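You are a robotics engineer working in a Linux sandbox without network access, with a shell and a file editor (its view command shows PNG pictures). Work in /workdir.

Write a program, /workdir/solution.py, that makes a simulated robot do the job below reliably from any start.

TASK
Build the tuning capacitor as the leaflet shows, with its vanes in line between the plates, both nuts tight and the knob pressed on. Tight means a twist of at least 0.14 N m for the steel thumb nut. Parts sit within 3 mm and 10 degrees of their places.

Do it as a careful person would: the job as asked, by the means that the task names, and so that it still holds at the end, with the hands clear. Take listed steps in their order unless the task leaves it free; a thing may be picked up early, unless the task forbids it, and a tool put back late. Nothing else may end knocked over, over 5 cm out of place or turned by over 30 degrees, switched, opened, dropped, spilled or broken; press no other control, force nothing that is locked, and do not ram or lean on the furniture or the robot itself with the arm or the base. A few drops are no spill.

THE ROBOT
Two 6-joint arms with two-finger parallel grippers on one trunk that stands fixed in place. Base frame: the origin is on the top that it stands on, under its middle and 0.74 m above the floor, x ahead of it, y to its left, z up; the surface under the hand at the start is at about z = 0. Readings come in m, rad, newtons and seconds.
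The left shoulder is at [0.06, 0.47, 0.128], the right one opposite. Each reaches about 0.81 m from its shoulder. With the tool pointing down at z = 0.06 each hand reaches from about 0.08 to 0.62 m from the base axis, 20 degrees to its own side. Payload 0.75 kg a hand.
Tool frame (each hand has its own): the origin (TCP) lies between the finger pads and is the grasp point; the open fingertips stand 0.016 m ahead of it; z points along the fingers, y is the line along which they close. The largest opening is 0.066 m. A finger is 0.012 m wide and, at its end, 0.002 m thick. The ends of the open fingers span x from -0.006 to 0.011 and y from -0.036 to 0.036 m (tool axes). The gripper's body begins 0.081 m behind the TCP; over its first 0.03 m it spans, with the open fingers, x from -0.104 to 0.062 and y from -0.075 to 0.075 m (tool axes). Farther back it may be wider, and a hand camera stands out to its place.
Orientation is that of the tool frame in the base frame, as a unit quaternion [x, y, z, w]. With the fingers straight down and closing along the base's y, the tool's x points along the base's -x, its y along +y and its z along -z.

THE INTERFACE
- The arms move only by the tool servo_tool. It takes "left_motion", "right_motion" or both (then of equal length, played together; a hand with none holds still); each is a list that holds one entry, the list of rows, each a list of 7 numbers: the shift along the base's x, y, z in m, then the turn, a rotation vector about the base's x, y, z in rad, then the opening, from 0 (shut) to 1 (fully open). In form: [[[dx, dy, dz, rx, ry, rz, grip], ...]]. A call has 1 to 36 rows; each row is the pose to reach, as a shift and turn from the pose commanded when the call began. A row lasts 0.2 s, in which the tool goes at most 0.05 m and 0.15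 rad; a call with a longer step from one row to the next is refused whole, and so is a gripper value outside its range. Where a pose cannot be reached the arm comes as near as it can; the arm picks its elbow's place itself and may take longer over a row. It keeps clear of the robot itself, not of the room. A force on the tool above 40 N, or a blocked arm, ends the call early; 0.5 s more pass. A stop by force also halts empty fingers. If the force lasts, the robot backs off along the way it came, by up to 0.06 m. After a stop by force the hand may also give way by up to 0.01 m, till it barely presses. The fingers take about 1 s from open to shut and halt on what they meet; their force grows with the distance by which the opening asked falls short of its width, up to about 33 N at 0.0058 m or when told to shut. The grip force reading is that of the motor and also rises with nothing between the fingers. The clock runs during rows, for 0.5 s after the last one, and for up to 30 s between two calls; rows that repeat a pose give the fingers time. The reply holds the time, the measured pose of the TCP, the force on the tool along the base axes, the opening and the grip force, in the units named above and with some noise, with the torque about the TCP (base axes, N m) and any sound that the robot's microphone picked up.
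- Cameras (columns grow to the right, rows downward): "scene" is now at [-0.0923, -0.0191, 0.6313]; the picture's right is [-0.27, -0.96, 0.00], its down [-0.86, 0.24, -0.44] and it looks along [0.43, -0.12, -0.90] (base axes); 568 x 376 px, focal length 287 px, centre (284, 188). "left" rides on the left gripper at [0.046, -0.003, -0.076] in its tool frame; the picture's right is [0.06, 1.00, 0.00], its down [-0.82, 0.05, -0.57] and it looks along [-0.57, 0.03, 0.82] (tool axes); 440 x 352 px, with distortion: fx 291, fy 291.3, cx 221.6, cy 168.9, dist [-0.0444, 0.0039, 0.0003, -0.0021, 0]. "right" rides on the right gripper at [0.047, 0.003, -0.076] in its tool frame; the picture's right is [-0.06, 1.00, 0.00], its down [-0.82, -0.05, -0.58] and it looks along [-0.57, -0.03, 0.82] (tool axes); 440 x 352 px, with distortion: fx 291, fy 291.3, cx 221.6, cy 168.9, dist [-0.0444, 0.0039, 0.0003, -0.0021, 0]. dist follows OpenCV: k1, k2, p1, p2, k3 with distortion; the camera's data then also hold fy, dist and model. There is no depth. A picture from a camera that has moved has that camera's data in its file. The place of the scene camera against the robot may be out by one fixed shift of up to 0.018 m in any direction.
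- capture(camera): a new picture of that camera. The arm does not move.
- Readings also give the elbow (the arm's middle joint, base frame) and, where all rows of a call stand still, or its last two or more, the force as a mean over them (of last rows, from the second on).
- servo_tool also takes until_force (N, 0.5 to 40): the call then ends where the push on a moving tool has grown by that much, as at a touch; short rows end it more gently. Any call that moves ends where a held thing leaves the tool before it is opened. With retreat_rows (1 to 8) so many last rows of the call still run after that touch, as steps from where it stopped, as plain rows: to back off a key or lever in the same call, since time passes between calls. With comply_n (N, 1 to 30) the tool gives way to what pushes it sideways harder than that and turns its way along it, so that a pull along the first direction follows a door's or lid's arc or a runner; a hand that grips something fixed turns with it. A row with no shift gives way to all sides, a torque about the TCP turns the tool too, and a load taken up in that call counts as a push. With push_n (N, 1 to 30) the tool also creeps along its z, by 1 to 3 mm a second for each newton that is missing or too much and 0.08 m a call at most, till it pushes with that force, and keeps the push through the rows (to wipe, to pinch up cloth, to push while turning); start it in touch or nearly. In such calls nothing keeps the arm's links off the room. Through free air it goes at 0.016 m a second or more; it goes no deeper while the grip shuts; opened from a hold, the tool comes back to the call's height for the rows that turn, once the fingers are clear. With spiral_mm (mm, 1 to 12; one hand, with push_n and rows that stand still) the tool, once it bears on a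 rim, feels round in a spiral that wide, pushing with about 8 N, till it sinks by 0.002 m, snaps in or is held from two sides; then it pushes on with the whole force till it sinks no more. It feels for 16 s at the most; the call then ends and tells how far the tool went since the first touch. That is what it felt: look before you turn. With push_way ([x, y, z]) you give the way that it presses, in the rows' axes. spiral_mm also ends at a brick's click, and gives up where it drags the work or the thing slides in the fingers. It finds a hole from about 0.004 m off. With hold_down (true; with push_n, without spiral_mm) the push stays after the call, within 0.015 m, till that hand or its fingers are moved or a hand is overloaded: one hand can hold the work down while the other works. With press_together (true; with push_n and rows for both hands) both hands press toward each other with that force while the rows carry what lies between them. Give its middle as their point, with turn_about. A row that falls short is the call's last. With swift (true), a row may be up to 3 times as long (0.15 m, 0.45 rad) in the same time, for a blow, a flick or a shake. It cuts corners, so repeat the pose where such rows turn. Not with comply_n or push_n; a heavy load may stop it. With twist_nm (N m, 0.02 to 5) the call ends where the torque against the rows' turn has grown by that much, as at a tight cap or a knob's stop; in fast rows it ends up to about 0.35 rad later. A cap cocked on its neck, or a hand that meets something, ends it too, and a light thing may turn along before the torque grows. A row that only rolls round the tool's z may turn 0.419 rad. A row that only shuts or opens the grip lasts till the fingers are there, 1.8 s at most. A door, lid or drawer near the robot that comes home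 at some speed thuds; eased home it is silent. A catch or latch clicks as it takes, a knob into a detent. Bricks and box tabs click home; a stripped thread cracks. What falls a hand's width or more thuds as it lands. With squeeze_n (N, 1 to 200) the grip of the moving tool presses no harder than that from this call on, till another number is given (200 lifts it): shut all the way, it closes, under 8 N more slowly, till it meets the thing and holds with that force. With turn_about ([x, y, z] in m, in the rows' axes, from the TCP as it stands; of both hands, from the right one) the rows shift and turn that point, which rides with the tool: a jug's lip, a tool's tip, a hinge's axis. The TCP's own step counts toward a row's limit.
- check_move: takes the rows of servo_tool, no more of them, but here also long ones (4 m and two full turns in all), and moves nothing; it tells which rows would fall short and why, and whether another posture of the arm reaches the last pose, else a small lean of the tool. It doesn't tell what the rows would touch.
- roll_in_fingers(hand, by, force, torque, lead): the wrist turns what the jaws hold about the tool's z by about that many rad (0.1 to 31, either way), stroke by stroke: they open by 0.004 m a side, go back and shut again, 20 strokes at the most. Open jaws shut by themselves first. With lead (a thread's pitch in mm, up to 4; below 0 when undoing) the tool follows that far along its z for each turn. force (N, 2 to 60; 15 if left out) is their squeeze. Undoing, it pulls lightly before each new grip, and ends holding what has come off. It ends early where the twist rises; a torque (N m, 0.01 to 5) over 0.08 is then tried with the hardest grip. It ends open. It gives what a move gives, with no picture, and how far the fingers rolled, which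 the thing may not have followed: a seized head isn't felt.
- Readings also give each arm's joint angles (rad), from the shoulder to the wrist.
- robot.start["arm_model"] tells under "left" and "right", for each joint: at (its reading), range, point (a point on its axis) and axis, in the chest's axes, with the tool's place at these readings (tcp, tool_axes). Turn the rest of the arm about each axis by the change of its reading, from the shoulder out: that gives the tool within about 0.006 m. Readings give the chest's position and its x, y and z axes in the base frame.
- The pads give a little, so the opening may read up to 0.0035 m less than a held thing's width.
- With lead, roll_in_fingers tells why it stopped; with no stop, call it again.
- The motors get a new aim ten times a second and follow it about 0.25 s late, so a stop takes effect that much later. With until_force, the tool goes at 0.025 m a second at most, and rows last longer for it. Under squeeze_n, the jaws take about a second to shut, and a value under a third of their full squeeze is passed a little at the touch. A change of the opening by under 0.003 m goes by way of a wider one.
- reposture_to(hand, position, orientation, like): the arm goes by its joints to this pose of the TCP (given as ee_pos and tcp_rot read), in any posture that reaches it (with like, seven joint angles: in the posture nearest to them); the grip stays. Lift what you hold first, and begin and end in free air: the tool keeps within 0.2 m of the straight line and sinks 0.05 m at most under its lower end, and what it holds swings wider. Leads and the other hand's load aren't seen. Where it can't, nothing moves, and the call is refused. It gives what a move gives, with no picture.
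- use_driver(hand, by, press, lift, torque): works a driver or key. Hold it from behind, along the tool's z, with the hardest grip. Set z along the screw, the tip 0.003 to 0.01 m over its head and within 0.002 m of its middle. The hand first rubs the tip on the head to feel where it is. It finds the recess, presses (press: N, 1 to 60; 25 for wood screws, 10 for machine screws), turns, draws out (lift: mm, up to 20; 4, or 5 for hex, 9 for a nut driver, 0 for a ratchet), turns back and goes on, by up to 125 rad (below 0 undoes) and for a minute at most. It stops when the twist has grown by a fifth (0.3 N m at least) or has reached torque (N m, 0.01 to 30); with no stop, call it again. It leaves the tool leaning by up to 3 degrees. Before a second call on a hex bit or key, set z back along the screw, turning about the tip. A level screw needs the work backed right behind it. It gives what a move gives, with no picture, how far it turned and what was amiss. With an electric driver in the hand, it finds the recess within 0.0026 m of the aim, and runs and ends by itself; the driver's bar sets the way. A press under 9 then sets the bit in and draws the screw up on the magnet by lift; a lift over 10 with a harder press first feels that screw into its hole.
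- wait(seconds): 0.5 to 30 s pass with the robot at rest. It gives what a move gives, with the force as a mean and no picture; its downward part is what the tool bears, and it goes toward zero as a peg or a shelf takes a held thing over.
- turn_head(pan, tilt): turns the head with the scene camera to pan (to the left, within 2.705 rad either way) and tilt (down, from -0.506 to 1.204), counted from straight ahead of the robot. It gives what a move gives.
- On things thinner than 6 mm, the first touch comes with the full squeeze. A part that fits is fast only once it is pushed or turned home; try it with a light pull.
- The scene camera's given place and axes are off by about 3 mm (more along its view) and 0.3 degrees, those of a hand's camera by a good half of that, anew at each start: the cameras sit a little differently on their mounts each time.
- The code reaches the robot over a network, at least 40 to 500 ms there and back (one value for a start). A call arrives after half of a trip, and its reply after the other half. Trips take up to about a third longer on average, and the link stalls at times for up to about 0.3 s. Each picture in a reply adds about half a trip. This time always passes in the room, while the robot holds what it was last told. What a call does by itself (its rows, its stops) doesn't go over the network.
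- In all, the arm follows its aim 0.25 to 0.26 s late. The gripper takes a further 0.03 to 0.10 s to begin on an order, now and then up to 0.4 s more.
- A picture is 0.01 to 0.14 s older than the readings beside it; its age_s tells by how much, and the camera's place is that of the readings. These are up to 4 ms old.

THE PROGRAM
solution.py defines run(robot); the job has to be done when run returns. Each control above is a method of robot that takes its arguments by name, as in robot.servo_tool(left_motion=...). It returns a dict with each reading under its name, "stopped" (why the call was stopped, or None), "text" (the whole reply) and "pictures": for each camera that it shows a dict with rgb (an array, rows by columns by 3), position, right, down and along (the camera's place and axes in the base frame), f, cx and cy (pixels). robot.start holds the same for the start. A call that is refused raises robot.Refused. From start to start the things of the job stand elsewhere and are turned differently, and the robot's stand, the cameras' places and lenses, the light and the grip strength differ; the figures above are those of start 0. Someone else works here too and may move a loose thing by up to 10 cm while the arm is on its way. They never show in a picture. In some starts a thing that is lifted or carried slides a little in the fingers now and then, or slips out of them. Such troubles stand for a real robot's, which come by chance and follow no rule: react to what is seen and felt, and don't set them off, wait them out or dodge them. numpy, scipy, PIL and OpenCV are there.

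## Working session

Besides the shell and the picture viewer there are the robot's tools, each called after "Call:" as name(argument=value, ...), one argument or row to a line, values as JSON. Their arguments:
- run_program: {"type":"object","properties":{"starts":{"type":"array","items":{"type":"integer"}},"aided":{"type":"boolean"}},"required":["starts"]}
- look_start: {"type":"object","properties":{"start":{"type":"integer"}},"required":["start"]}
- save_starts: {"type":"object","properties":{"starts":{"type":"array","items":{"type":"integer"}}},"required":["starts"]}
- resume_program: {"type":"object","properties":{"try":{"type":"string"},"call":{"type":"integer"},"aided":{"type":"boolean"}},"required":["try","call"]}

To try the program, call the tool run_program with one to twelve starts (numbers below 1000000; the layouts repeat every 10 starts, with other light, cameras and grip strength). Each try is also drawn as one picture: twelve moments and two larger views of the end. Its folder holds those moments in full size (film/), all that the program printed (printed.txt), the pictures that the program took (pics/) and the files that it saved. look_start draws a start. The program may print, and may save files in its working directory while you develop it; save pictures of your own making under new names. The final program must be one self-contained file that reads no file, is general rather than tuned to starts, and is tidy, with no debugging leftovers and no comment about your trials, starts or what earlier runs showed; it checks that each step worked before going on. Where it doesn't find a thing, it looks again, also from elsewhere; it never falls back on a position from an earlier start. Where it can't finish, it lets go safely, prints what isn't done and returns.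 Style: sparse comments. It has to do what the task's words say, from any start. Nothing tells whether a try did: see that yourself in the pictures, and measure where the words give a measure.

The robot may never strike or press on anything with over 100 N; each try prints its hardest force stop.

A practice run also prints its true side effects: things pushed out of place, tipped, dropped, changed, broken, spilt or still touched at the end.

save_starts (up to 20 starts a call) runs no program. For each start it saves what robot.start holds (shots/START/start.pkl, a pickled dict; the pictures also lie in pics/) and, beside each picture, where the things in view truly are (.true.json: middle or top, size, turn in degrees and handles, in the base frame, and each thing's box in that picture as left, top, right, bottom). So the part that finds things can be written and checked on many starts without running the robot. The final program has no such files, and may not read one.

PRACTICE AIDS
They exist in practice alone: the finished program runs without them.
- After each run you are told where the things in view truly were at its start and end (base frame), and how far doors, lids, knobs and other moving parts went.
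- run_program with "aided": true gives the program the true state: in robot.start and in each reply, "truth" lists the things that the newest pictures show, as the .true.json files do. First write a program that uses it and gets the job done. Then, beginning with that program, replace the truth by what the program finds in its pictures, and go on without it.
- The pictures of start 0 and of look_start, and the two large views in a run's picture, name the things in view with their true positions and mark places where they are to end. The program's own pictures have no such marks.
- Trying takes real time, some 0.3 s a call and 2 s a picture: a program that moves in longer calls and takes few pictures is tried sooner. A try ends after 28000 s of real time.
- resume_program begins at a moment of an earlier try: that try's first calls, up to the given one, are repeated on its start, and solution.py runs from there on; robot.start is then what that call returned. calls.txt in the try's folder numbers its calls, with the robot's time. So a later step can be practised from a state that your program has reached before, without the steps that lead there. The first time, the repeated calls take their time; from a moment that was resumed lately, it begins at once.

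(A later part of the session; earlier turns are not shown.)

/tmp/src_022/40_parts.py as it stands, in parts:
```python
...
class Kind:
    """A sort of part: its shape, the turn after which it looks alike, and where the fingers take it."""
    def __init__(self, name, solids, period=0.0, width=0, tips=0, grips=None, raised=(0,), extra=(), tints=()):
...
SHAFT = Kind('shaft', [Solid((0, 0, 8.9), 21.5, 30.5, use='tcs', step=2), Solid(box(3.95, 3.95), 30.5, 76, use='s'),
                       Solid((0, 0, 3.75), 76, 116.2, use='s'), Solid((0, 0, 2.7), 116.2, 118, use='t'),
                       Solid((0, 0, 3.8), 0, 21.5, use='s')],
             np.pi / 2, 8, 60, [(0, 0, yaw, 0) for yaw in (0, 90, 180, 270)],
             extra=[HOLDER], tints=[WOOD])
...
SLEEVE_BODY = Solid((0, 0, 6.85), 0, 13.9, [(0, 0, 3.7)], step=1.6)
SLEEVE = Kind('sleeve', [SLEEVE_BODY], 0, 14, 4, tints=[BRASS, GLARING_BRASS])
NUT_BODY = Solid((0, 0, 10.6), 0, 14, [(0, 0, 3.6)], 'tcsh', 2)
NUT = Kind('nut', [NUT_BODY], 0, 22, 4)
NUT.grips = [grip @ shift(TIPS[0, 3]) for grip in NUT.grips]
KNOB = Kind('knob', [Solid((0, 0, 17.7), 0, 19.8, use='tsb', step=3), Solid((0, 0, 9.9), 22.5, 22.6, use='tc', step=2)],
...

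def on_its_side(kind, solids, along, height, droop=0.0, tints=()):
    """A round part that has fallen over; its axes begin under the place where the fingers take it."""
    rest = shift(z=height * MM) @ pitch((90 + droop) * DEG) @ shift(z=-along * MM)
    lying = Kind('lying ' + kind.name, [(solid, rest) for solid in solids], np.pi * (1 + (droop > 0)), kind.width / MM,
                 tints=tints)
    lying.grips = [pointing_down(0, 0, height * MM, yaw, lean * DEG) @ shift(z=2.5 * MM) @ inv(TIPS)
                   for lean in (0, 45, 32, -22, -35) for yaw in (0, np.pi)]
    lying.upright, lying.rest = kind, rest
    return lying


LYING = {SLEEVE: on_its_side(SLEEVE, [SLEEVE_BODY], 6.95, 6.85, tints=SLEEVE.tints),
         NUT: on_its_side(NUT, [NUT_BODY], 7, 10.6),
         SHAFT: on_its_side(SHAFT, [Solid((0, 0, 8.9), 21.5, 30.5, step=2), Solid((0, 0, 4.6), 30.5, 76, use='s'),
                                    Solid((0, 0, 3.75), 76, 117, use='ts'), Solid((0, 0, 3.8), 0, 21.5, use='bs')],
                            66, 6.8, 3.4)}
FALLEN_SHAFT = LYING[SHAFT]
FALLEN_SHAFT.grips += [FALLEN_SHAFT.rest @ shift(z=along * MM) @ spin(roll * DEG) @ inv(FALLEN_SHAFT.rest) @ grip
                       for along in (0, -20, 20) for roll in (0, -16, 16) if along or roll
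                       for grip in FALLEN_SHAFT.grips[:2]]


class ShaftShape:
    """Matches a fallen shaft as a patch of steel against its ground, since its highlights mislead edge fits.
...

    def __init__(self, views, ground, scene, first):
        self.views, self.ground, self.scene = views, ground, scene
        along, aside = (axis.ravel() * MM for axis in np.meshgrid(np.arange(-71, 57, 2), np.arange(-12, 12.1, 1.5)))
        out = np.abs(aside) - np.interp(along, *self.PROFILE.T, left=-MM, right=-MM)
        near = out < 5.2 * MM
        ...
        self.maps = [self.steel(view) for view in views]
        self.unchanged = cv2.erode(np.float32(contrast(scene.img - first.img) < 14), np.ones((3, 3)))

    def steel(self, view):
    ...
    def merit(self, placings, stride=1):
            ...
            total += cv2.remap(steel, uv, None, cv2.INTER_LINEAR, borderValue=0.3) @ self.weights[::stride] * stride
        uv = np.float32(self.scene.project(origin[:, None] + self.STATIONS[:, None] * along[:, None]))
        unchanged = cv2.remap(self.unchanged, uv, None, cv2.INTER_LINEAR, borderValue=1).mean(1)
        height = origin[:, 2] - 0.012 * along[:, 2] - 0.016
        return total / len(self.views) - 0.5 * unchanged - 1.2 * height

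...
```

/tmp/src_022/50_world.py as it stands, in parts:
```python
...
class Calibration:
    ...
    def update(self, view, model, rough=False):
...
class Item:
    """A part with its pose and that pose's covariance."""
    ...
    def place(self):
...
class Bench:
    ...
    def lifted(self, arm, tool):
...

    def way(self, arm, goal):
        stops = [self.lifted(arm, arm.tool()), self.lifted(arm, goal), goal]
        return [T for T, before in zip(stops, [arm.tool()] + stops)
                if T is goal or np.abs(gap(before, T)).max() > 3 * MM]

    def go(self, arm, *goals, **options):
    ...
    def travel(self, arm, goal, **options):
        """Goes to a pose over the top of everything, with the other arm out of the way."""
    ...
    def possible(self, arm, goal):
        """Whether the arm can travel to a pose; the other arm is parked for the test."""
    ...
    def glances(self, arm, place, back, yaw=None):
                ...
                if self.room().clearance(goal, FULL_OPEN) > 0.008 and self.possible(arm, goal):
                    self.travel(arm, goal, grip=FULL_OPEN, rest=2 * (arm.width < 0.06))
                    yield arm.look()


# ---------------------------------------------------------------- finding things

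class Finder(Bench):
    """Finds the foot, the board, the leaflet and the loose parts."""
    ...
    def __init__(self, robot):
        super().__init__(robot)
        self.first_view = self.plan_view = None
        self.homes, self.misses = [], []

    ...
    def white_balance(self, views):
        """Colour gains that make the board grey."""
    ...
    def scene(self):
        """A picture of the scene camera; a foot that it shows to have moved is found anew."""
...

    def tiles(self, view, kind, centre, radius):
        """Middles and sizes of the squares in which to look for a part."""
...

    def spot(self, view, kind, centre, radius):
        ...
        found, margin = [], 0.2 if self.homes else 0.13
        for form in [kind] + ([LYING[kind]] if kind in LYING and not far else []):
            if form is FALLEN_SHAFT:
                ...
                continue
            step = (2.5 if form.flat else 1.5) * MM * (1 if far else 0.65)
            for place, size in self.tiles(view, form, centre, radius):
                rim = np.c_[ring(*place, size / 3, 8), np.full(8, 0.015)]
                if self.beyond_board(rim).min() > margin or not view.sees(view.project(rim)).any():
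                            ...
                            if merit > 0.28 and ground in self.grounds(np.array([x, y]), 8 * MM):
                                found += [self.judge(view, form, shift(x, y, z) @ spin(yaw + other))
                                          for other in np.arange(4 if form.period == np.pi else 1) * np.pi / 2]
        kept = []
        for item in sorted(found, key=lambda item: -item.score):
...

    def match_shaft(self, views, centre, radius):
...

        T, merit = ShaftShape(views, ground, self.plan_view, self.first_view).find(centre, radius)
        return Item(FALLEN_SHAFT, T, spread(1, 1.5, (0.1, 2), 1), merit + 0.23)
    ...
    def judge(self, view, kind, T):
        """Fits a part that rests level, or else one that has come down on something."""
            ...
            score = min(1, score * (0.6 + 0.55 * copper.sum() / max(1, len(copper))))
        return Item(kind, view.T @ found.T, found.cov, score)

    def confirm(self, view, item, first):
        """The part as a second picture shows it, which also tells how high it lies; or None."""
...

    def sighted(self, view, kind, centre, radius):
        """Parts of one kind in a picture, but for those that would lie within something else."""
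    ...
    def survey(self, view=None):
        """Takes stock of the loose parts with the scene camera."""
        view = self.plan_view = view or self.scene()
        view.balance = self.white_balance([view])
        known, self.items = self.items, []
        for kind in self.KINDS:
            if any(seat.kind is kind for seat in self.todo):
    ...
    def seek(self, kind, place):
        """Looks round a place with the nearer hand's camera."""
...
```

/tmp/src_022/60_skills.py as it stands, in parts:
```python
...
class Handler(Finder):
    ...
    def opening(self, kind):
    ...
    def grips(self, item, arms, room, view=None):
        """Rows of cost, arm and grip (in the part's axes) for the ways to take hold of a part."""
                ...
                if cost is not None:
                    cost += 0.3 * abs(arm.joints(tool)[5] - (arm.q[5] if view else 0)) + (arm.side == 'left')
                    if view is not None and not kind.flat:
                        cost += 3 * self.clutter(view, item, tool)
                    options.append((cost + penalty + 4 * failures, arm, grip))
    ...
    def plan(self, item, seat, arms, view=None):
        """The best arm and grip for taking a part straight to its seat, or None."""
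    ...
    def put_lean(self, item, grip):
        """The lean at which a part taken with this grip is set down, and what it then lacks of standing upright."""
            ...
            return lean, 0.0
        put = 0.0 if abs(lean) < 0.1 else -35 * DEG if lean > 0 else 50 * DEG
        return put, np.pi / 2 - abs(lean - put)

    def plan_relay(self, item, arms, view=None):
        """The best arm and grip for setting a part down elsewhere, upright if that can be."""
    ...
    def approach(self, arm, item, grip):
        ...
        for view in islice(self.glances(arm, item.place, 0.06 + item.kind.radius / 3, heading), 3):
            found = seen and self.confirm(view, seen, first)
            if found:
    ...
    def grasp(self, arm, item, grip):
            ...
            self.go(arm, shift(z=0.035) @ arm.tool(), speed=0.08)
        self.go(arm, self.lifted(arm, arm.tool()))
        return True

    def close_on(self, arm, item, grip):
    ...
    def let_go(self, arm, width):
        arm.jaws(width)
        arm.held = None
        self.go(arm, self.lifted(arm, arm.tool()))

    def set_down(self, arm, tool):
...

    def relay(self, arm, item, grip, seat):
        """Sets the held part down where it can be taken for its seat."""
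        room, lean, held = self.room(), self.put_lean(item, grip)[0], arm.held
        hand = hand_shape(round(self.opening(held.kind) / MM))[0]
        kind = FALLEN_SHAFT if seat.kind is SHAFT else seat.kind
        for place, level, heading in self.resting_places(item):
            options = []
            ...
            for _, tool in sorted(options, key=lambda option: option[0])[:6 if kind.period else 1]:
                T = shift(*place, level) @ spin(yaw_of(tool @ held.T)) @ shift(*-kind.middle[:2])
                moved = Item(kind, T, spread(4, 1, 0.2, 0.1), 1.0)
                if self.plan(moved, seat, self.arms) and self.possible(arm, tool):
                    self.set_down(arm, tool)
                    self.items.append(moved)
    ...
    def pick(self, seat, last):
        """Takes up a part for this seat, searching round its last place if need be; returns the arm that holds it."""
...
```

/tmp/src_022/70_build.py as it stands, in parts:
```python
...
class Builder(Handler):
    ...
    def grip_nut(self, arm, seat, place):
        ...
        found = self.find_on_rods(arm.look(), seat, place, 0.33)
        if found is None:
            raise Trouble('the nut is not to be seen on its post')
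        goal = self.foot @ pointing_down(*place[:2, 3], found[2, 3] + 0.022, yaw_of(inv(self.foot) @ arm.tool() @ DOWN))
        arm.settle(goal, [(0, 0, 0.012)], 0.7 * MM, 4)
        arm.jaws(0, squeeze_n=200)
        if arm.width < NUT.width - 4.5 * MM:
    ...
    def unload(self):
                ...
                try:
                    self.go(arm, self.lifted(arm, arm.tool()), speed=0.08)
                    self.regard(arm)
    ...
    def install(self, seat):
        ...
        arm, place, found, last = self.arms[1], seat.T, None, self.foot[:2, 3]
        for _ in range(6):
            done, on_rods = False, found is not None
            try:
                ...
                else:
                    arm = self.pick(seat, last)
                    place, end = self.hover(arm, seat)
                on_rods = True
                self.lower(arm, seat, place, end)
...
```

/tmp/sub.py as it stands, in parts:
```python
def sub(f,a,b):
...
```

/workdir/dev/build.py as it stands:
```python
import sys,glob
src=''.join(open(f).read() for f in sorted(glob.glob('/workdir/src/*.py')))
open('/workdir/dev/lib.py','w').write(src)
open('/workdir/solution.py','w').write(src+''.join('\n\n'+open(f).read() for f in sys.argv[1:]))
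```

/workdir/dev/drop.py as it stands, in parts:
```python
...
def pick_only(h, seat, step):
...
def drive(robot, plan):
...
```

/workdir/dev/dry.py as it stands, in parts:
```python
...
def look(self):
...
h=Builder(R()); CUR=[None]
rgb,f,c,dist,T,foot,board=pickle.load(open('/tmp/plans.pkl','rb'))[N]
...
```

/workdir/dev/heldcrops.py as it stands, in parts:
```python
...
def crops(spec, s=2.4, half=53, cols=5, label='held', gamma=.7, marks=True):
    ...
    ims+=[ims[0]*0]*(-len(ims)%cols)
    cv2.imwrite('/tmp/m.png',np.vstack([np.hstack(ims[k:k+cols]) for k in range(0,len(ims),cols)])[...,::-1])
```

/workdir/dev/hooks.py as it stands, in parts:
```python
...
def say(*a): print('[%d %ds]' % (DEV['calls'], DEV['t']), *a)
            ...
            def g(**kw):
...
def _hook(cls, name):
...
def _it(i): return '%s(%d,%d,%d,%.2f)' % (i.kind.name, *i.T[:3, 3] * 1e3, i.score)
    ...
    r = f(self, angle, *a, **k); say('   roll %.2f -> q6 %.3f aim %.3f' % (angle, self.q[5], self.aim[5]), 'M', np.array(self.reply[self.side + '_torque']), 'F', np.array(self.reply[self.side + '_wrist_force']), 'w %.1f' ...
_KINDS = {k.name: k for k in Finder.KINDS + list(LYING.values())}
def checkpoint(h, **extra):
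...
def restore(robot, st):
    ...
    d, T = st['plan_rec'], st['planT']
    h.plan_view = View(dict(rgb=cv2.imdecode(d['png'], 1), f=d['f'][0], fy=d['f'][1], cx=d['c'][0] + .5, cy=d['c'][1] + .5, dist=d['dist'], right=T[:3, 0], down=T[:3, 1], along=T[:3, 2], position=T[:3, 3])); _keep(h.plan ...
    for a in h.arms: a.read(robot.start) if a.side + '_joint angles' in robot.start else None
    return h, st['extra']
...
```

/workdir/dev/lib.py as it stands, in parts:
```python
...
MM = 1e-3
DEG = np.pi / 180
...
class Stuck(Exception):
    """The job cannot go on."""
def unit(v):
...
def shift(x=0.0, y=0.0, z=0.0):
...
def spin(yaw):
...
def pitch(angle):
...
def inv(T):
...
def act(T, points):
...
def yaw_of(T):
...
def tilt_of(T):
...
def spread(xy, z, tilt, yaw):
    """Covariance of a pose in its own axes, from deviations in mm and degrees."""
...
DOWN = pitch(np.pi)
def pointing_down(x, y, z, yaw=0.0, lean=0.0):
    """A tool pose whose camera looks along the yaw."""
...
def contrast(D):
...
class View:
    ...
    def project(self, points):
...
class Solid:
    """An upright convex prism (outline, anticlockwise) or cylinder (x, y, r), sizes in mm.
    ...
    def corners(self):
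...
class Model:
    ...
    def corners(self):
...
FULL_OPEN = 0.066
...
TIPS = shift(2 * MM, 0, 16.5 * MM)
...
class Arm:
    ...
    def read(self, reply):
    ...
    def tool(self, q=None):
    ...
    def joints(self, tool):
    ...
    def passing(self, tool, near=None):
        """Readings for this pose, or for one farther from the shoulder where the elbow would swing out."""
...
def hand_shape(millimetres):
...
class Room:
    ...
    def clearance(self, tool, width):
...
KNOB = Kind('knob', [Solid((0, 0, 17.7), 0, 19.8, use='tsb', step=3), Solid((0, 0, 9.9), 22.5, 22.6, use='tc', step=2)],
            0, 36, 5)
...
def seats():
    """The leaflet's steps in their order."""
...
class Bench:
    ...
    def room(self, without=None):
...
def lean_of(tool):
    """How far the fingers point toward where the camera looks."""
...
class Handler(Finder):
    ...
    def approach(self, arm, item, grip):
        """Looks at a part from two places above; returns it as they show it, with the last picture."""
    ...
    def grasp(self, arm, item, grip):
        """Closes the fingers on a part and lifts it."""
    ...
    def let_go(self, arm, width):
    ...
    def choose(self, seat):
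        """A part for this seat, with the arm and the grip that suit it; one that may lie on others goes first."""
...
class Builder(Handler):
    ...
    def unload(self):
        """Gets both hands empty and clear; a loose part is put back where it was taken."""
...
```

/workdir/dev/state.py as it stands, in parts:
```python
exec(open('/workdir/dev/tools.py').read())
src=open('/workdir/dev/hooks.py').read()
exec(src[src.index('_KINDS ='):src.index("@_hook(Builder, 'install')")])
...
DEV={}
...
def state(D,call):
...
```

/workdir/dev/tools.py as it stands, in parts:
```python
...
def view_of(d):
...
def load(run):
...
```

```bash
cd /workdir; grep -E "^\[14(8[0-9]|9[0-9]) |^\[15" runs/022_start74/printed.txt | cut -c1-200; cat > /tmp/c5.py <<'E'
exec(open('/workdir/dev/state.py').read().split("if __name__")[0])
D=load('022_start74'); h=state(D,10**6)
for m in D['moves']:
    if 1470<m['call']<1500:
        arm=h.arms[m['side']=='right']; T=arm.tool(m['path'][-1]); print(m['call'],m['side'],T[:3,3],round(yaw_of(T@DOWN)/DEG),m['F'],m['miss'][:3]*1e3,'clear %.1f'%(h.room().clearance(T,.066)*1e3), 'min along %.1f'%min(h.room().clearance(arm.tool(q),.066)*1e3 for q in m['path']))
E
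python3 /tmp/c5.py
```

```text
[150 267s]    jaws 19.1 force 33.1
[151 267s]   held v47 0.83 w19.1 at [ 1.83  0.35 20.83] by [ 0.26  0.35  0.1  -0.98  2.18 -4.12] in foot [-102.12 -237.15    0.66]
[152 269s] !! servo_tool stopped in row 9 (right hand): the held thing left the tool; the commanded pose is now the measured one []
[152 269s]    move z 144.2 miss [ -0.35  -3.31 -28.7   12.06  -1.58  -2.29] F [-0.1  1.2  5.8]
[153 271s]    jaws 28.0 force 0.0
[156 275s] scene v48 
[156 275s] survey v48 plate(166,144,24,1.00) plate(245,144,23,1.00) plate(328,146,18,1.00) end plate(327,-62,19,1.00) vane(83,-301,8,1.00) vane(174,-300,9,1.00) vane(261,-299,9,1.00) knob(90,-117,8,1.
[156 275s] NOTE seek vane [  88.12 -288.93]
[159 304s]   sighted v49 vane(173,-299,9,0.94)
[1480 2408s]    jaws 0.0 force 25.2
[1480 2408s] NOTE grasp failed
[1481 2409s]    jaws 30.6 force 0.1
[1484 2415s] scene v383 
[1484 2415s] survey v383 knob(90,-117,8,1.00) lying nut(68,-80,-1,0.55) lying nut(82,-87,9,0.55) lying nut(65,-35,8,0.89) lying nut(65,-11,8,0.81) lying nut(48,-17,0,0.67) lying nut(-41,26,0,0.73) lyi
[1484 2415s] NOTE seek nut [14.22  3.77]
[1487 2423s]   sighted v384 lying nut(63,-90,8,0.65) lying nut(-44,15,0,0.63) lying nut(62,-66,9,0.61) lying nut(63,-12,8,0.61) lying nut(60,11,9,0.58) lying nut(60,68,9,0.54) lying nut(-26,41,0,0.51)
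[1492 2435s]   sighted v385
[1494 2440s]    move z 162.4 miss [ 0.17  0.65 -6.12 -9.95  3.86 -6.47] F [-0.4 20.   1.8]
[1495 2440s]   sighted v386 lying nut(64,95,9,0.78)
[1498 2445s]   confirm v387 0.34 z -8.0 None NOTE unconfirmed
[1498 2445s]   sighted v387
[1498 2445s]   approach v387 right [60.31 68.14  9.05] None
[1500 2450s] scene v388 
[1500 2450s] survey v388 knob(90,-117,8,1.00) lying nut(82,-87,9,0.55) lying nut(65,-35,8,0.89) lying nut(48,-17,0,0.67) lying nut(-5,46,0,0.53) lying nut(63,-90,8,0.65) lying nut(-44,15,0,0.63) lying
[1500 2450s] NOTE seek nut [134.22 135.77]
[1503 2457s]   sighted v389 lying nut(245,221,9,0.70) lying nut(48,63,9,0.60) lying nut(46,45,0,0.57) lying nut(225,220,8,0.54) lying nut(242,109,9,0.50)
[1508 2469s]   sighted v390 lying nut(244,103,8,0.51)
[1511 2473s]   confirm v391 0.27 z 9.3 None NOTE unconfirmed
[1511 2473s]   sighted v391
[1514 2476s]   sighted v392
[1514 2476s]   approach v392 right [242.9  109.49   9.13] None
1472 left [0.09 0.1  0.09] -91 [  1.2 -16.   -1.2] [-0.18 -1.07 -4.  ] clear 19.5 min along 13.9
1474 left [0.09 0.1  0.09] -91 [ 0.3  1.6 -2.2] [ 0.05  0.48 -0.34] clear 18.8 min along 18.8
1475 left [0.09 0.1  0.05] -91 [ 0.  -0.7  5.8] [0.42 0.76 1.01] clear 12.2 min along 12.2
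1476 left [0.09 0.1  0.03] -91 [ 0.2 -0.2  7.2] [-1.26 -0.2   2.14] clear 3.8 min along 3.8
1477 left [0.09 0.1  0.03] -91 [-1.3  9.4  3.1] [-0.29 -0.47  1.82] clear 3.8 min along 3.8
1478 left [0.09 0.1  0.03] -91 [-1.5 10.4  3.5] [-0.23 -0.46  1.77] clear 3.8 min along 3.8
1479 left [0.09 0.1  0.03] -91 [-1.6 -3.5  8.3] [ 0.05 -0.43  1.76] clear 3.8 min along 3.8
1482 left [0.09 0.1  0.17] -90 [ 0.3 -2.1 -6.8] [-0.14  0.97 -2.63] clear 30.0 min along 11.2
1483 left [0.23 0.38 0.25] -29 [ 3.5 -1.  -4.8] [-0.33  1.76  0.83] clear 30.0 min along 30.0
1486 left [0.02 0.07 0.17] -96 [ 0.9  9.6 -2.5] [ 0.17 -2.2  -0.21] clear 10.5 min along 10.5
1488 left [0.23 0.38 0.25] -29 [-6.7  2.2 -8.6] [-0.29  0.02  1.68] clear 30.0 min along 20.5
1491 right [0.05 0.07 0.17] -4 [  2.  -26.5  -9.1] [-0.97  0.25  1.65] clear 30.0 min along 26.6
1494 right [0.06 0.06 0.17] 90 [-0.4 20.   1.8] [ 0.17  0.65 -6.12] clear 16.4 min along 16.4
1497 right [0.1  0.02 0.17] 130 [-0.1 13.2 -1. ] [-0.17  1.06 -1.75] clear 30.0 min along 17.9
1499 right [ 0.23 -0.38  0.25] 29 [ 0.8  2.6 -6.1] [-0.46  0.35  3.59] clear 30.0 min along 30.0
```

```bash
cd /workdir; cat /tmp/sub.py; cat > /tmp/e1.py <<'E'
exec(open('/tmp/sub.py').read())
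P,W,S,B='/workdir/src/40_parts.py','/workdir/src/50_world.py','/workdir/src/60_skills.py','/workdir/src/70_build.py'
sub(P,'''NUT_BODY = Solid((0, 0, 10.6), 0, 14, [(0, 0, 3.6)], 'tcsh', 2)
NUT = Kind('nut', [NUT_BODY], 0, 22, 4)
''','''NUT = Kind('nut', [Solid((0, 0, 10.6), 0, 14, [(0, 0, 3.6)], 'tcsh', 2)], 0, 22, 4)
''')
a=open(P).read(); i=a.index('def on_its_side'); j=a.index('FALLEN_SHAFT.grips +=')
a=a[:i]+'''def fallen(form, kind, rest, height, yaws):
    """Makes this a form of a round part that is not upright, to be taken at this height over its origin."""
    form.grips = [pointing_down(0, 0, height * MM, yaw * DEG, lean * DEG) @ shift(z=2.5 * MM) @ inv(TIPS)
                  for lean in (0, 45, 32, -22, -35) for yaw in yaws]
    form.upright, form.rest, form.width = kind, rest, kind.width
    return form


def on_its_side(kind, solids, along, height, droop=0.0, tints=()):
    rest = shift(z=height * MM) @ pitch((90 + droop) * DEG) @ shift(z=-along * MM)
    period = np.pi if len(solids) == 1 else 2 * np.pi
    form = Kind('lying ' + kind.name, [(solid, rest) for solid in solids], period, tints=tints)
    return fallen(form, kind, rest, height, (0, 180))


LYING_SLEEVE = on_its_side(SLEEVE, [SLEEVE_BODY], 6.95, 6.85, tints=SLEEVE.tints)
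LYING_NUT = on_its_side(NUT, [Solid((0, 0, 10.6), 4, 14, [(0, 0, 3.6)], step=2),
                              Solid((0, 0, 6.8), 0, 4, use='bs', step=1.2)], 9, 10.6)
UPTURNED_NUT = fallen(Kind('upturned nut', [Solid((0, 0, 10.6), 0, 10, use='tcs', step=2),
                                            Solid((0, 0, 6.8), 10, 14, [(0, 0, 3.3)], 'tch', 1.6)]),
                      NUT, shift(z=14 * MM) @ DOWN, 5, np.arange(24) * 15)
FALLEN_SHAFT = on_its_side(SHAFT, [Solid((0, 0, 8.9), 21.5, 30.5, step=2), Solid((0, 0, 4.6), 30.5, 76, use='s'),
                                   Solid((0, 0, 3.75), 76, 117, use='ts'), Solid((0, 0, 3.8), 0, 21.5, use='bs')],
                           66, 6.8, 3.4)
'''+a[j:]
a=a.replace('''                       for grip in FALLEN_SHAFT.grips[:2]]
''','''                       for grip in FALLEN_SHAFT.grips[:2]]
FALLEN = {SLEEVE: [LYING_SLEEVE], NUT: [LYING_NUT, UPTURNED_NUT], SHAFT: [FALLEN_SHAFT]}
REVERSED = {NUT: UPTURNED_NUT, UPTURNED_NUT: NUT, LYING_NUT: LYING_NUT}
''')
open(P,'w').write(a)

sub(W,'''    def way(self, arm, goal):
        stops = [self.lifted(arm, arm.tool()), self.lifted(arm, goal), goal]
''','''    def risen(self, arm):
        """The pose straight over the tool, or one nearer the shoulder where the arm is at full stretch."""
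        over = self.lifted(arm, arm.tool())
        inward = unit((arm.shoulder - over[:3, 3]) * [1, 1, 0])
        poses = (shift(*inward * nearer) @ over for nearer in np.arange(0, 0.05, 0.005))
        return next((T for T in poses if arm.passing(T) is not None), over)

    def way(self, arm, goal):
        stops = [self.risen(arm), self.lifted(arm, goal), goal]
''')
sub(W,'''                    self.travel(arm, goal, grip=FULL_OPEN, rest=2 * (arm.width < 0.06))
                    yield arm.look()
''','''                    try:
                        self.travel(arm, goal, grip=FULL_OPEN, rest=2 * (arm.width < 0.06))
                    except Trouble as trouble:
                        print(trouble)
                        continue
                    yield arm.look()
''')
sub(W,"for form in [kind] + ([LYING[kind]] if kind in LYING and not far else []):","for form in [kind] + ([] if far else FALLEN.get(kind, [])):")
sub(W,"for other in np.arange(4 if form.period == np.pi else 1) * np.pi / 2]","for other in np.arange(4 if form in (LYING_SLEEVE, LYING_NUT) else 1) * 90 * DEG]")
sub(W,'''    def sighted(self, view, kind, centre, radius):''','''    def recognise(self, view, item, first):
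        """Confirms a part; of a nut, both pictures together also tell which way its boss points."""
        if item.kind not in REVERSED:
            return self.confirm(view, item, first)
        rivals = [item, self.judge(first, REVERSED[item.kind], item.T @ spin(np.pi))]
        seconds = [self.confirm(view, rival, first) for rival in rivals]
        merits = [rival.score + (second.score if second else 0.45) + 0.14 * (rival.kind is UPTURNED_NUT)
                  for rival, second in zip(rivals, seconds)]
        return seconds[np.argmax(merits)]

    def sighted(self, view, kind, centre, radius):''')

sub(S,"found = seen and self.confirm(view, seen, first)","found = seen and self.recognise(view, seen, first)")
sub(S,'''        return put, np.pi / 2 - abs(lean - put)
''','''        tilt = tilt_of(pointing_down(0, 0, 0, 0, put) @ inv(grip) @ item.kind.rest)
        return put, min(tilt, np.pi - tilt) if item.kind is LYING_SLEEVE else tilt
''')
sub(S,'''        self.go(arm, self.lifted(arm, arm.tool()))
        return True
''','''        self.go(arm, self.risen(arm))
        return True
''')
sub(S,'''        arm.held = None
        self.go(arm, self.lifted(arm, arm.tool()))
''','''        arm.held = None
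        self.go(arm, self.risen(arm))
''')
sub(S,'''    def relay(self, arm, item, grip, seat):
        """Sets the held part down where it can be taken for its seat."""
        room, lean, held = self.room(), self.put_lean(item, grip)[0], arm.held
        hand = hand_shape(round(self.opening(held.kind) / MM))[0]
        kind = FALLEN_SHAFT if seat.kind is SHAFT else seat.kind
''','''    def handy(self, item, seat):
        """Whether a part could be taken straight to its seat, or else be turned toward upright."""
        if item.kind in (seat.kind, FALLEN_SHAFT):
            return self.plan(item, seat, self.arms) is not None
        choice = self.plan_relay(item, self.arms)
        return choice is not None and self.put_lean(item, choice[1])[1] < tilt_of(item.kind.rest) - 75 * DEG

    def relay(self, arm, item, grip, seat):
        """Sets the held part down where it is handy; a nut that is upside down is righted by way of its side."""
        room, (lean, tilt), held = self.room(), self.put_lean(item, grip), arm.held
        hand = hand_shape(round(self.opening(held.kind) / MM))[0]
        kind = FALLEN_SHAFT if seat.kind is SHAFT else seat.kind
        if kind is NUT:
            kind = min([NUT] + FALLEN[NUT], key=lambda form: abs(tilt_of(form.rest) - tilt))
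''')
sub(S,'''                T = shift(*place, level) @ spin(yaw_of(tool @ held.T)) @ shift(*-kind.middle[:2])
                moved = Item(kind, T, spread(4, 1, 0.2, 0.1), 1.0)
                if self.plan(moved, seat, self.arms) and self.possible(arm, tool):
''','''                axis = (tool @ held.T @ held.kind.rest)[:3, 2]
                yaw = np.arctan2(axis[1], axis[0]) if kind is LYING_NUT else yaw_of(tool @ held.T)
                T = shift(*place, level) @ spin(yaw) @ shift(*-kind.middle[:2])
                moved = Item(kind, T, spread(4, 1, 0.2, 0.1), 1.0)
                if self.handy(moved, seat) and self.possible(arm, tool):
''')
sub(B,"self.go(arm, self.lifted(arm, arm.tool()), speed=0.08)","self.go(arm, self.risen(arm), speed=0.08)")
sub(B,'''        for _ in range(6):
            done, on_rods''','''        for again in range(6):
            done, on_rods''')
sub(B,'''                else:
                    arm = self.pick(seat, last)
''','''                else:
                    if again:
                        self.survey()
                        self.seek(seat.kind, last)
                    arm = self.pick(seat, last)
''')
sub(B,'''            if found is None:
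                self.survey()
                self.seek(seat.kind, last)
            elif found[2, 3] < place[2, 3] + 2.5 * MM and (done or not seat.stop):
''','''            if found is not None and found[2, 3] < place[2, 3] + 2.5 * MM and (done or not seat.stop):
''')
E
python3 /tmp/e1.py; sed -i 's/list(LYING.values())/sum(FALLEN.values(), [])/' dev/hooks.py; grep -n "LYING\b\|LYING\[" src/* dev/hooks.py dev/dry.py dev/drop.py; awk 'length>120{print FILENAME": "FNR}' src/*
```

```text
def sub(f,a,b):
    s=open(f).read(); assert s.count(a)==1,(f,a,s.count(a))
    open(f,'w').write(s.replace(a,b))
dev/dry.py:47:            if t['tilt']>45: i.kind=LYING[SLEEVE]
src/50_world.py: 340
```

```bash
cd /workdir; sed -i 's/LYING\[SLEEVE\]/LYING_SLEEVE/' dev/dry.py; cat > /tmp/e2.py <<'E'
exec(open('/tmp/sub.py').read())
W='/workdir/src/50_world.py'
sub(W,'''                                found += [self.judge(view, form, shift(x, y, z) @ spin(yaw + other))
                                          for other in np.arange(4 if form in (LYING_SLEEVE, LYING_NUT) else 1) * 90 * DEG]
''','''                                found += [self.judge(view, form, shift(x, y, z) @ spin(yaw + other)) for other in turns]
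''')
sub(W,'''            step = (2.5 if form.flat else 1.5) * MM * (1 if far else 0.65)
''','''            step = (2.5 if form.flat else 1.5) * MM * (1 if far else 0.65)
            turns = np.arange(4 if form in (LYING_SLEEVE, LYING_NUT) else 1) * np.pi / 2
''')
E
python3 /tmp/e2.py; awk 'length>120{print FILENAME": "FNR}' src/*; cat > /tmp/c6.py <<'E'
exec(open('/workdir/dev/state.py').read().split("if __name__")[0])
import re,time
it=lambda i:i and '%s(%d,%d,%d,%.2f)'%(i.kind.name,*i.T[:3,3]*1e3,i.score)
D=load('022_start74'); h=state(D,1100); h.items=[i for i in h.items if i.kind is KNOB]
print(LYING_NUT.flat,UPTURNED_NUT.flat,LYING_NUT.middle,UPTURNED_NUT.middle,[tilt_of(f.rest) for f in FALLEN[NUT]])
for i,c,r in ((291,(.089,-.038),.11),(293,(.06,-.106),.035),(295,(.061,-.02),.035),(297,(.061,-.02),.035),(299,(.116,-.021),.035),(300,(.116,-.021),.035),(306,(.092,.044),.035),(341,(.2,-.12),.11),(347,(.05,.071),.035),(384,(.014,.004),.11),(386,(.06,.068),.035),(389,(.134,.136),.11)):
    t=time.time(); v=view_of(D['views'][i]); print(i,*map(it,h.sighted(v,NUT,np.array(c),r)),'%.1fs'%(time.time()-t))
for a,c in ((285,(.088,-.039)),(299,(.116,-.021)),(300,(.116,-.021)),(306,(.092,.044))):
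    v1,v2=view_of(D['views'][a]),view_of(D['views'][a+1]); s=h.sighted(v1,NUT,np.array(c),.035)[0]; print(a,it(s),'->',it(h.recognise(v2,s,v1)))
E
python3 /tmp/c6.py
```

```text
False False [-0.    0.    0.01] [-0.    0.    0.01] [np.float64(1.5707963267948966), np.float64(3.141592653589793)]
291 upturned nut(116,-22,8,0.79) lying nut(63,-37,8,0.78) lying nut(63,-62,8,0.75) lying nut(62,-107,9,0.69) lying nut(52,68,9,0.52) 1.6s
293 0.4s
295 lying nut(61,-49,9,0.55) 0.6s
297 lying nut(57,-49,0,0.55) 0.5s
299 upturned nut(116,-21,8,0.91) 0.2s
300 nut(116,-21,7,0.84) 0.2s
306 upturned nut(93,44,8,0.93) 0.3s
341 0.8s
347 lying nut(61,88,8,0.51) 0.6s
384 lying nut(61,-74,0,0.73) lying nut(61,-99,0,0.64) lying nut(-54,28,0,0.64) 1.8s
386 lying nut(62,102,9,0.52) lying nut(62,78,8,0.51) 0.5s
389 lying nut(54,54,9,0.51) lying nut(52,34,0,0.51) 1.7s
285 nut(88,-39,8,0.90) -> nut(88,-38,8,1.00)
299 upturned nut(116,-21,8,0.91) -> upturned nut(117,-21,8,0.84)
300 nut(116,-21,7,0.84) -> upturned nut(116,-21,8,0.85)
306 upturned nut(93,44,8,0.93) -> upturned nut(93,44,8,0.84)
```

```bash
cd /workdir; cat > /tmp/e3.py <<'E'
exec(open('/tmp/sub.py').read())
P,W='/workdir/src/40_parts.py','/workdir/src/50_world.py'
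sub(P,'''    def __init__(self, views, ground, scene, first):
        self.views, self.ground, self.scene = views, ground, scene
''','''    def __init__(self, views, ground, unchanged):
        self.views, self.ground, self.unchanged = views, ground, unchanged
''')
sub(P,'''        self.unchanged = cv2.erode(np.float32(contrast(scene.img - first.img) < 14), np.ones((3, 3)))
''','')
sub(P,'''        uv = np.float32(self.scene.project(origin[:, None] + self.STATIONS[:, None] * along[:, None]))
        unchanged = cv2.remap(self.unchanged, uv, None, cv2.INTER_LINEAR, borderValue=1).mean(1)
''','''        unchanged = self.unchanged(origin[:, None] + self.STATIONS[:, None] * along[:, None])
''')
sub(W,"ShaftShape(views, ground, self.plan_view, self.first_view)","ShaftShape(views, ground, self.unchanged)")
sub(W,"self.first_view = self.plan_view = None","self.first_view = self.plan_view = self.same = None")
sub(W,'''        view.balance = self.white_balance([view])
        known''','''        view.balance = self.white_balance([view])
        self.same = cv2.erode(np.float32(contrast(view.img - self.first_view.img) < 14), np.ones((3, 3)))
        known''')
sub(W,'''    def tiles(self, view, kind, centre, radius):''','''    def unchanged(self, points):
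        """For each row of points, the share that the scene camera last showed as it did at first."""
        uv = np.float32(self.plan_view.project(points))
        return cv2.remap(self.same, uv, None, cv2.INTER_LINEAR, borderValue=1).mean(1)

    def tiles(self, view, kind, centre, radius):''')
sub(W,'''        return Item(kind, view.T @ found.T, found.cov, score)
''','''        if kind is LYING_NUT:
            score *= 1 - 0.4 * self.unchanged(act(view.T @ found.T, kind.model.corners())[None])[0]
        return Item(kind, view.T @ found.T, found.cov, score)
''')
sub('/workdir/dev/hooks.py',"h.first_view = h.plan_view\n","h.first_view = h.plan_view; h.same = np.zeros((h.plan_view.h, h.plan_view.w), np.float32)\n")
E
python3 /tmp/e3.py; cat > /tmp/c7.py <<'E'
exec(open('/workdir/dev/state.py').read().split("if __name__")[0])
import re,time
it=lambda i:i and '%s(%d,%d,%d,%.2f)'%(i.kind.name,*i.T[:3,3]*1e3,i.score)
D=load('022_start74'); h=state(D,1100)
scenes=[d['id'] for d in D['views'] if d['side']=='scene']; print(scenes[:4])
h.first_view=view_of(D['views'][[i for i in scenes if i<16][-1]])
for i,c,r in ((291,(.089,-.038),.11),(293,(.06,-.106),.035),(295,(.061,-.02),.035),(297,(.061,-.02),.035),(299,(.116,-.021),.035),(341,(.2,-.12),.11),(347,(.05,.071),.035),(384,(.014,.004),.11),(386,(.06,.068),.035),(389,(.134,.136),.11)):
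    h.survey(view_of(D['views'][[s for s in scenes if s<i][-1]])); h.items=[i for i in h.items if i.kind is KNOB]
    t=time.time(); v=view_of(D['views'][i]); print(i,*map(it,h.sighted(v,NUT,np.array(c),r)),'%.1fs'%(time.time()-t))
    if i==299:
        print('unchanged at the nut',h.unchanged(act(shift(.116,-.021,.009),LYING_NUT.model.corners())[None]))
        cv2.imwrite('/tmp/m.png',cv2.resize(np.hstack([h.plan_view.rgb[...,::-1],np.uint8(255*h.same)[...,None].repeat(3,2)]),None,fx=1.3,fy=1.3))
E
python3 /tmp/c7.py
```

```text
[2, 13, 17, 48]
291 upturned nut(116,-22,8,0.79) lying nut(63,-37,8,0.54) lying nut(63,-62,8,0.53) 1.7s
293 0.5s
295 0.6s
297 0.6s
299 upturned nut(116,-21,8,0.91) 0.2s
unchanged at the nut [0.]
341 0.8s
347 0.5s
384 lying nut(61,-74,0,0.54) 1.3s
386 0.4s
389 1.6s
```

View /tmp/m.png

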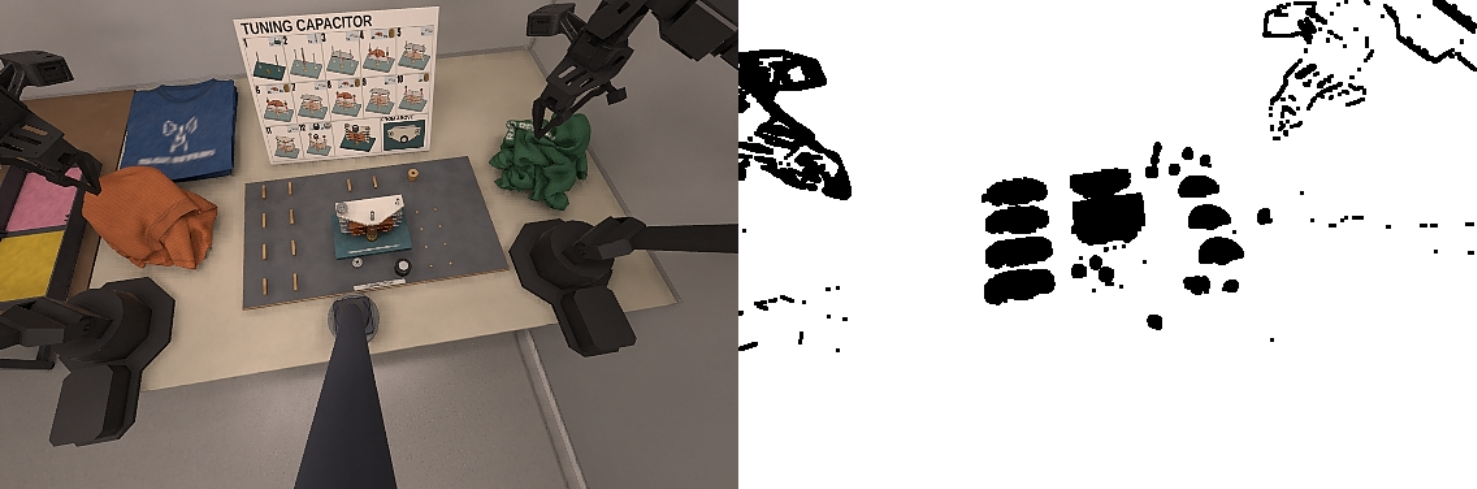

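```bash
cd /workdir; sed -i 's/score \*= 1 - 0.4 \* self.unchanged/score *= 1 - 0.5 * self.unchanged/' src/50_world.py; cat > dev/t_nut.py <<'E'
FAKE = {NUT: fallen(Kind('fake nut', NUT.model.solids), NUT, shift(z=14 * MM) @ DOWN, 9, np.arange(24) * 15),
        LYING_NUT: fallen(Kind('fake lying nut', LYING_NUT.model.solids, 2 * np.pi), NUT, spin(np.pi) @ LYING_NUT.rest, 10.6, (0, 180))}
@_hook(Finder, 'recognise')
def _(f, self, view, item, first):
    r = f(self, view, item, first); say('  RECOGNISED', r and _it(r), r and round(yaw_of(r.T) / DEG)); return r
def spoil(h, seat):
    for _ in range(4):
        item, arm, grip = h.choose(seat)
        item, view = h.approach(arm, item, grip)
        if item is not None:
            if item.kind is UPTURNED_NUT: return say('NOTE SPOILT')
            item.kind = FAKE[item.kind]
            arm, grip = h.plan_relay(item, [arm], view) or h.plan_relay(item, h.arms)
            if h.grasp(arm, item, grip): h.relay(arm, item, grip, seat)
            else: h.items.remove(item); h.let_go(arm, .035)
        h.survey()
        if item is not None and item.kind is FAKE[LYING_NUT]: return say('NOTE SPOILT?')
def run(robot):
    INJ.update(steps=set(), aside=0)
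    def plan(h):
        S = seats(); h.built = [Item(s.kind, s.T) for s in S[:17]]
        step = 17 + int(INJ['rng'].integers(2)); DEV['step'] = step; DEV['tag'] = 'nut'
        other = max((i for i in h.items if i.kind is NUT), key=lambda i: (i.score > .9, -np.sign(S[step].T[1, 3]) * i.place[1]))
        h.misses += [other, other]
        try: spoil(h, S[step])
        except Exception: traceback.print_exc(file=sys.stdout, limit=-3); h.unload(); h.survey()
        pick_only(h, S[step], step)
    drive(robot, plan)
_seek2 = Finder.seek
def _limited2(self, *a):
    DEV['nseek'] = DEV.get('nseek', 0) + 1
    if DEV['nseek'] > 4: raise Stuck('dev: too many seeks')
    return _seek2(self, *a)
Finder.seek = _limited2
E
cat > /tmp/c8.py <<'E'
exec(open('/workdir/dev/state.py').read().split("if __name__")[0])
import re,time
it=lambda i:i and '%s(%d,%d,%d|%d)'%(i.kind.name,*i.T[:3,3]*1e3,yaw_of(i.T)/DEG)
D=load('022_start74'); h=state(D,1100); h.items=[i for i in h.items if i.kind is KNOB]; seat=h.todo[0]
h.make_way=lambda arm:None
def put(arm,tool): print('   set down yaw %d lean %d'%(yaw_of(tool@DOWN)/DEG,lean_of(tool)/DEG),tool[:3,3]*1e3,'nut axis',(tool@arm.held.T@arm.held.kind.rest)[:3,2]); arm.held=None
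h.set_down=put
for kind,p,yaw in ((UPTURNED_NUT,(.116,-.021,.009),0),(UPTURNED_NUT,(.088,.044,.009),0),(UPTURNED_NUT,(.02,-.12,0),0),(UPTURNED_NUT,(.28,-.05,.009),0),(LYING_NUT,(.1,0,.009),0),(LYING_NUT,(.1,0,.009),1.6),(LYING_NUT,(.1,0,.009),3.1),(LYING_NUT,(.1,0,.009),-1.6)):
    item=Item(kind,shift(*p)@spin(yaw),spread(1,1,1,1),1.); h.items=[i for i in h.items if i.kind is KNOB]+[item]; print(it(item))
    for _ in range(5):
        t=time.time()
        if h.plan(item,seat,h.arms): print('   direct'); break
        c=h.plan_relay(item,h.arms)
        if not c: print('   no plan'); break
        arm,grip=c; tool=item.T@grip; print('   take',arm.side,'yaw %d lean %d z %.1f'%(yaw_of(tool@DOWN)/DEG,lean_of(tool)/DEG,(tool@TIPS)[2,3]*1e3))
        h.items.remove(item); arm.held=Item(item.kind,inv(grip)); arm.q=arm.passing(h.lifted(arm,tool))
        h.relay(arm,item,grip,seat); item=h.items[-1]; print('   ->',it(item),'%.1fs'%(time.time()-t))
E
python3 /tmp/c8.py
```

```text
upturned nut(116,-21,9|0)
   no plan
upturned nut(88,44,9|0)
   take left yaw 29 lean -34 z 13.4
   set down yaw -30 lean 50 [222.86  76.45  30.63] nut axis [ 0.86 -0.5  -0.09]
   -> lying nut(232,71,9|-30) 6.5s
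   take right yaw 149 lean 45 z 17.8
   set down yaw -75 lean -34 [291.57  19.02  29.34] nut axis [-0.04  0.17  0.98]
   -> nut(289,27,9|105) 11.9s
   direct
upturned nut(20,-120,0|0)
   take right yaw 180 lean 45 z 5.4
   set down yaw -30 lean -34 [236.5   68.57  30.81] nut axis [-0.85  0.49 -0.17]
   -> lying nut(226,74,9|149) 14.9s
   take left yaw -30 lean 45 z 17.8
   set down yaw 90 lean -34 [289.22  36.83  29.34] nut axis [ 0.   -0.17  0.98]
   -> nut(289,27,9|-89) 8.1s
   direct
upturned nut(280,-50,9|0)
   take right yaw -59 lean -21 z 12.3
   set down yaw 150 lean 50 [249.99  54.44  31.31] nut axis [-0.82  0.48 -0.31]
   -> lying nut(241,59,9|150) 3.7s
   take left yaw 150 lean -34 z 17.6
   set down yaw -120 lean 50 [233.79  65.68  29.08] nut axis [-0.04 -0.08  1.  ]
   -> nut(229,57,9|-120) 6.4s
   direct
lying nut(100,0,9|0)
   take right yaw 0 lean 0 z 17.1
   set down yaw 14 lean 0 [129.54  74.2   33.4 ] nut axis [0.97 0.26 0.  ]
   -> lying nut(127,73,9|14) 1.5s
   take left yaw 14 lean -34 z 17.6
   set down yaw -165 lean 50 [133.05  75.14  29.08] nut axis [-0.08 -0.02  1.  ]
   -> nut(124,72,9|-165) 2.3s
   direct
lying nut(100,0,9|91)
   no plan
lying nut(100,0,9|177)
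   take right yaw -2 lean 0 z 17.1
   set down yaw 90 lean 0 [ 274.22 -183.73   33.4 ] nut axis [ 0. -1.  0.]
   -> lying nut(274,-185,9|-90) 4.8s
   take right yaw 90 lean 45 z 17.8
   set down yaw -75 lean -34 [ 276.57 -190.98   29.34] nut axis [-0.04  0.17  0.98]
   -> nut(274,-182,9|105) 1.4s
   direct
lying nut(100,0,9|-91)
   no plan
```

```bash
cd /workdir; cat > /tmp/e4.py <<'E'
exec(open('/tmp/sub.py').read())
P,S='/workdir/src/40_parts.py','/workdir/src/60_skills.py'
sub(P,"for lean in (0, 45, 32, -22, -35) for yaw in yaws]","for lean in (0, 45, 32, 20, -22, -35) for yaw in yaws]")
sub(P,'''def on_its_side(kind, solids, along, height, droop=0.0, tints=()):
''','''def on_its_side(kind, solids, along, height, droop=0.0, tints=(), offsets=(0,)):
''')
sub(P,'''    return fallen(form, kind, rest, height, (0, 180))
''','''    plain = fallen(form, kind, rest, height, (0, 180)).grips[:2]
    form.grips += [rest @ shift(z=offset * MM) @ spin(roll * DEG) @ inv(rest) @ grip
                   for offset in offsets for roll in (0, -16, 16) if offset or roll for grip in plain]
    return form
''')
sub(P,'''                           66, 6.8, 3.4)
FALLEN_SHAFT.grips += [FALLEN_SHAFT.rest @ shift(z=along * MM) @ spin(roll * DEG) @ inv(FALLEN_SHAFT.rest) @ grip
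                       for along in (0, -20, 20) for roll in (0, -16, 16) if along or roll
                       for grip in FALLEN_SHAFT.grips[:2]]
''','''                           66, 6.8, 3.4, offsets=(0, -20, 20))
''')
sub(S,"put = 0.0 if abs(lean) < 0.1 else -35 * DEG if lean > 0 else 50 * DEG","put = -35 * DEG if lean > 25 * DEG else 50 * DEG if lean < -0.1 else lean")
sub(S,'''                    cost += 0.3 * abs(arm.joints(tool)[5] - (arm.q[5] if view else 0)) + (arm.side == 'left')
''','''                    cost += 0.3 * abs(arm.joints(tool)[5] - (arm.q[5] if view else 0)) + (arm.side == 'left')
                    cost += 2 * (abs(grip[2, 1]) > 0.1)
''')
E
python3 /tmp/e4.py; python3 /tmp/c8.py
```

```text
upturned nut(116,-21,9|0)
   take right yaw 14 lean 20 z 12.3
   set down yaw 119 lean 20 [125.68  70.25  28.44] nut axis [-0.  0. -1.]
   -> upturned nut(124,72,9|105) 3.3s
   take left yaw 14 lean -34 z 13.4
   set down yaw -90 lean 50 [334.22  50.12  30.45] nut axis [-0.   -1.   -0.09]
   -> lying nut(334,39,9|-90) 24.9s
   take right yaw -90 lean -34 z 17.6
   set down yaw 0 lean 50 [ 265.09 -212.23   29.08] nut axis [0.09 0.   1.  ]
   -> nut(274,-212,9|0) 8.0s
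   direct
upturned nut(88,44,9|0)
   take left yaw 29 lean -34 z 13.4
   set down yaw -30 lean 50 [222.86  76.45  30.63] nut axis [ 0.86 -0.5  -0.09]
   -> lying nut(232,71,9|-30) 5.4s
   take right yaw 149 lean 45 z 17.8
   set down yaw -75 lean -34 [291.57  19.02  29.34] nut axis [-0.04  0.17  0.98]
   -> nut(289,27,9|105) 8.5s
   direct
upturned nut(20,-120,0|0)
   take right yaw 180 lean 45 z 5.4
   set down yaw -30 lean -34 [236.5   68.57  30.81] nut axis [-0.85  0.49 -0.17]
   -> lying nut(226,74,9|149) 16.5s
   take left yaw -30 lean 45 z 17.8
   set down yaw 90 lean -34 [289.22  36.83  29.34] nut axis [ 0.   -0.17  0.98]
   -> nut(289,27,9|-89) 8.2s
   direct
upturned nut(280,-50,9|0)
   take right yaw -59 lean -21 z 12.3
   set down yaw 150 lean 50 [249.99  54.44  31.31] nut axis [-0.82  0.48 -0.31]
   -> lying nut(241,59,9|150) 5.3s
   take left yaw 150 lean -34 z 17.6
   set down yaw -120 lean 50 [233.79  65.68  29.08] nut axis [-0.04 -0.08  1.  ]
   -> nut(229,57,9|-120) 8.0s
   direct
lying nut(100,0,9|0)
   take right yaw 0 lean 0 z 17.1
   set down yaw 14 lean 0 [129.54  74.2   33.4 ] nut axis [0.97 0.26 0.  ]
   -> lying nut(127,73,9|14) 2.5s
   take left yaw 14 lean -34 z 17.6
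   set down yaw -165 lean 50 [133.05  75.14  29.08] nut axis [-0.08 -0.02  1.  ]
   -> nut(124,72,9|-165) 2.8s
   direct
lying nut(100,0,9|91)
   no plan
lying nut(100,0,9|177)
   take right yaw -2 lean 0 z 17.1
   set down yaw 90 lean 0 [ 274.22 -183.73   33.4 ] nut axis [ 0. -1.  0.]
   -> lying nut(274,-185,9|-90) 10.0s
   take right yaw 90 lean 45 z 17.8
   set down yaw -75 lean -34 [ 276.57 -190.98   29.34] nut axis [-0.04  0.17  0.98]
   -> nut(274,-182,9|105) 2.4s
   direct
lying nut(100,0,9|-91)
   no plan
```

```bash
cd /workdir; cat > /tmp/c9.py <<'E'
exec(open('/workdir/dev/state.py').read().split("if __name__")[0])
D=load('022_start74'); h=state(D,1100); h.items=[i for i in h.items if i.kind is KNOB]; seat=h.todo[0]
h.make_way=lambda arm:None
room=h.room()
for p in ((.1,0),(.09,.02),(.08,-.05),(.11,-.05)):
    item=Item(LYING_NUT,shift(*p,.009)@spin(1.6))
    print(p,[(round(lean_of(g)/DEG),round(g[2,1],1),round(room.clearance(item.T@g,.031)*1e3)) for g in LYING_NUT.grips[:2]+LYING_NUT.grips[12:]], bool(h.plan_relay(item,h.arms)))
E
python3 /tmp/c9.py | sed 's/np.float64//g'; python3 dev/build.py dev/hooks.py dev/drop.py dev/t_nut.py; python3 -c "import ast;ast.parse(open('solution.py').read())"
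```

```text
(0.1, 0) [(0, (0.0), -4), (0, (0.0), -4), (0, (-0.3), -15), (0, (0.3), -15), (0, (0.3), -15), (0, (-0.3), -16)] False
(0.09, 0.02) [(0, (0.0), -5), (0, (0.0), -4), (0, (-0.3), -22), (0, (0.3), -17), (0, (0.3), -4), (0, (-0.3), -8)] False
(0.08, -0.05) [(0, (0.0), -4), (0, (0.0), -2), (0, (-0.3), -11), (0, (0.3), -3), (0, (0.3), -16), (0, (-0.3), -16)] False
(0.11, -0.05) [(0, (0.0), -11), (0, (0.0), -13), (0, (-0.3), -8), (0, (0.3), -1), (0, (0.3), -14), (0, (-0.3), -16)] False
```

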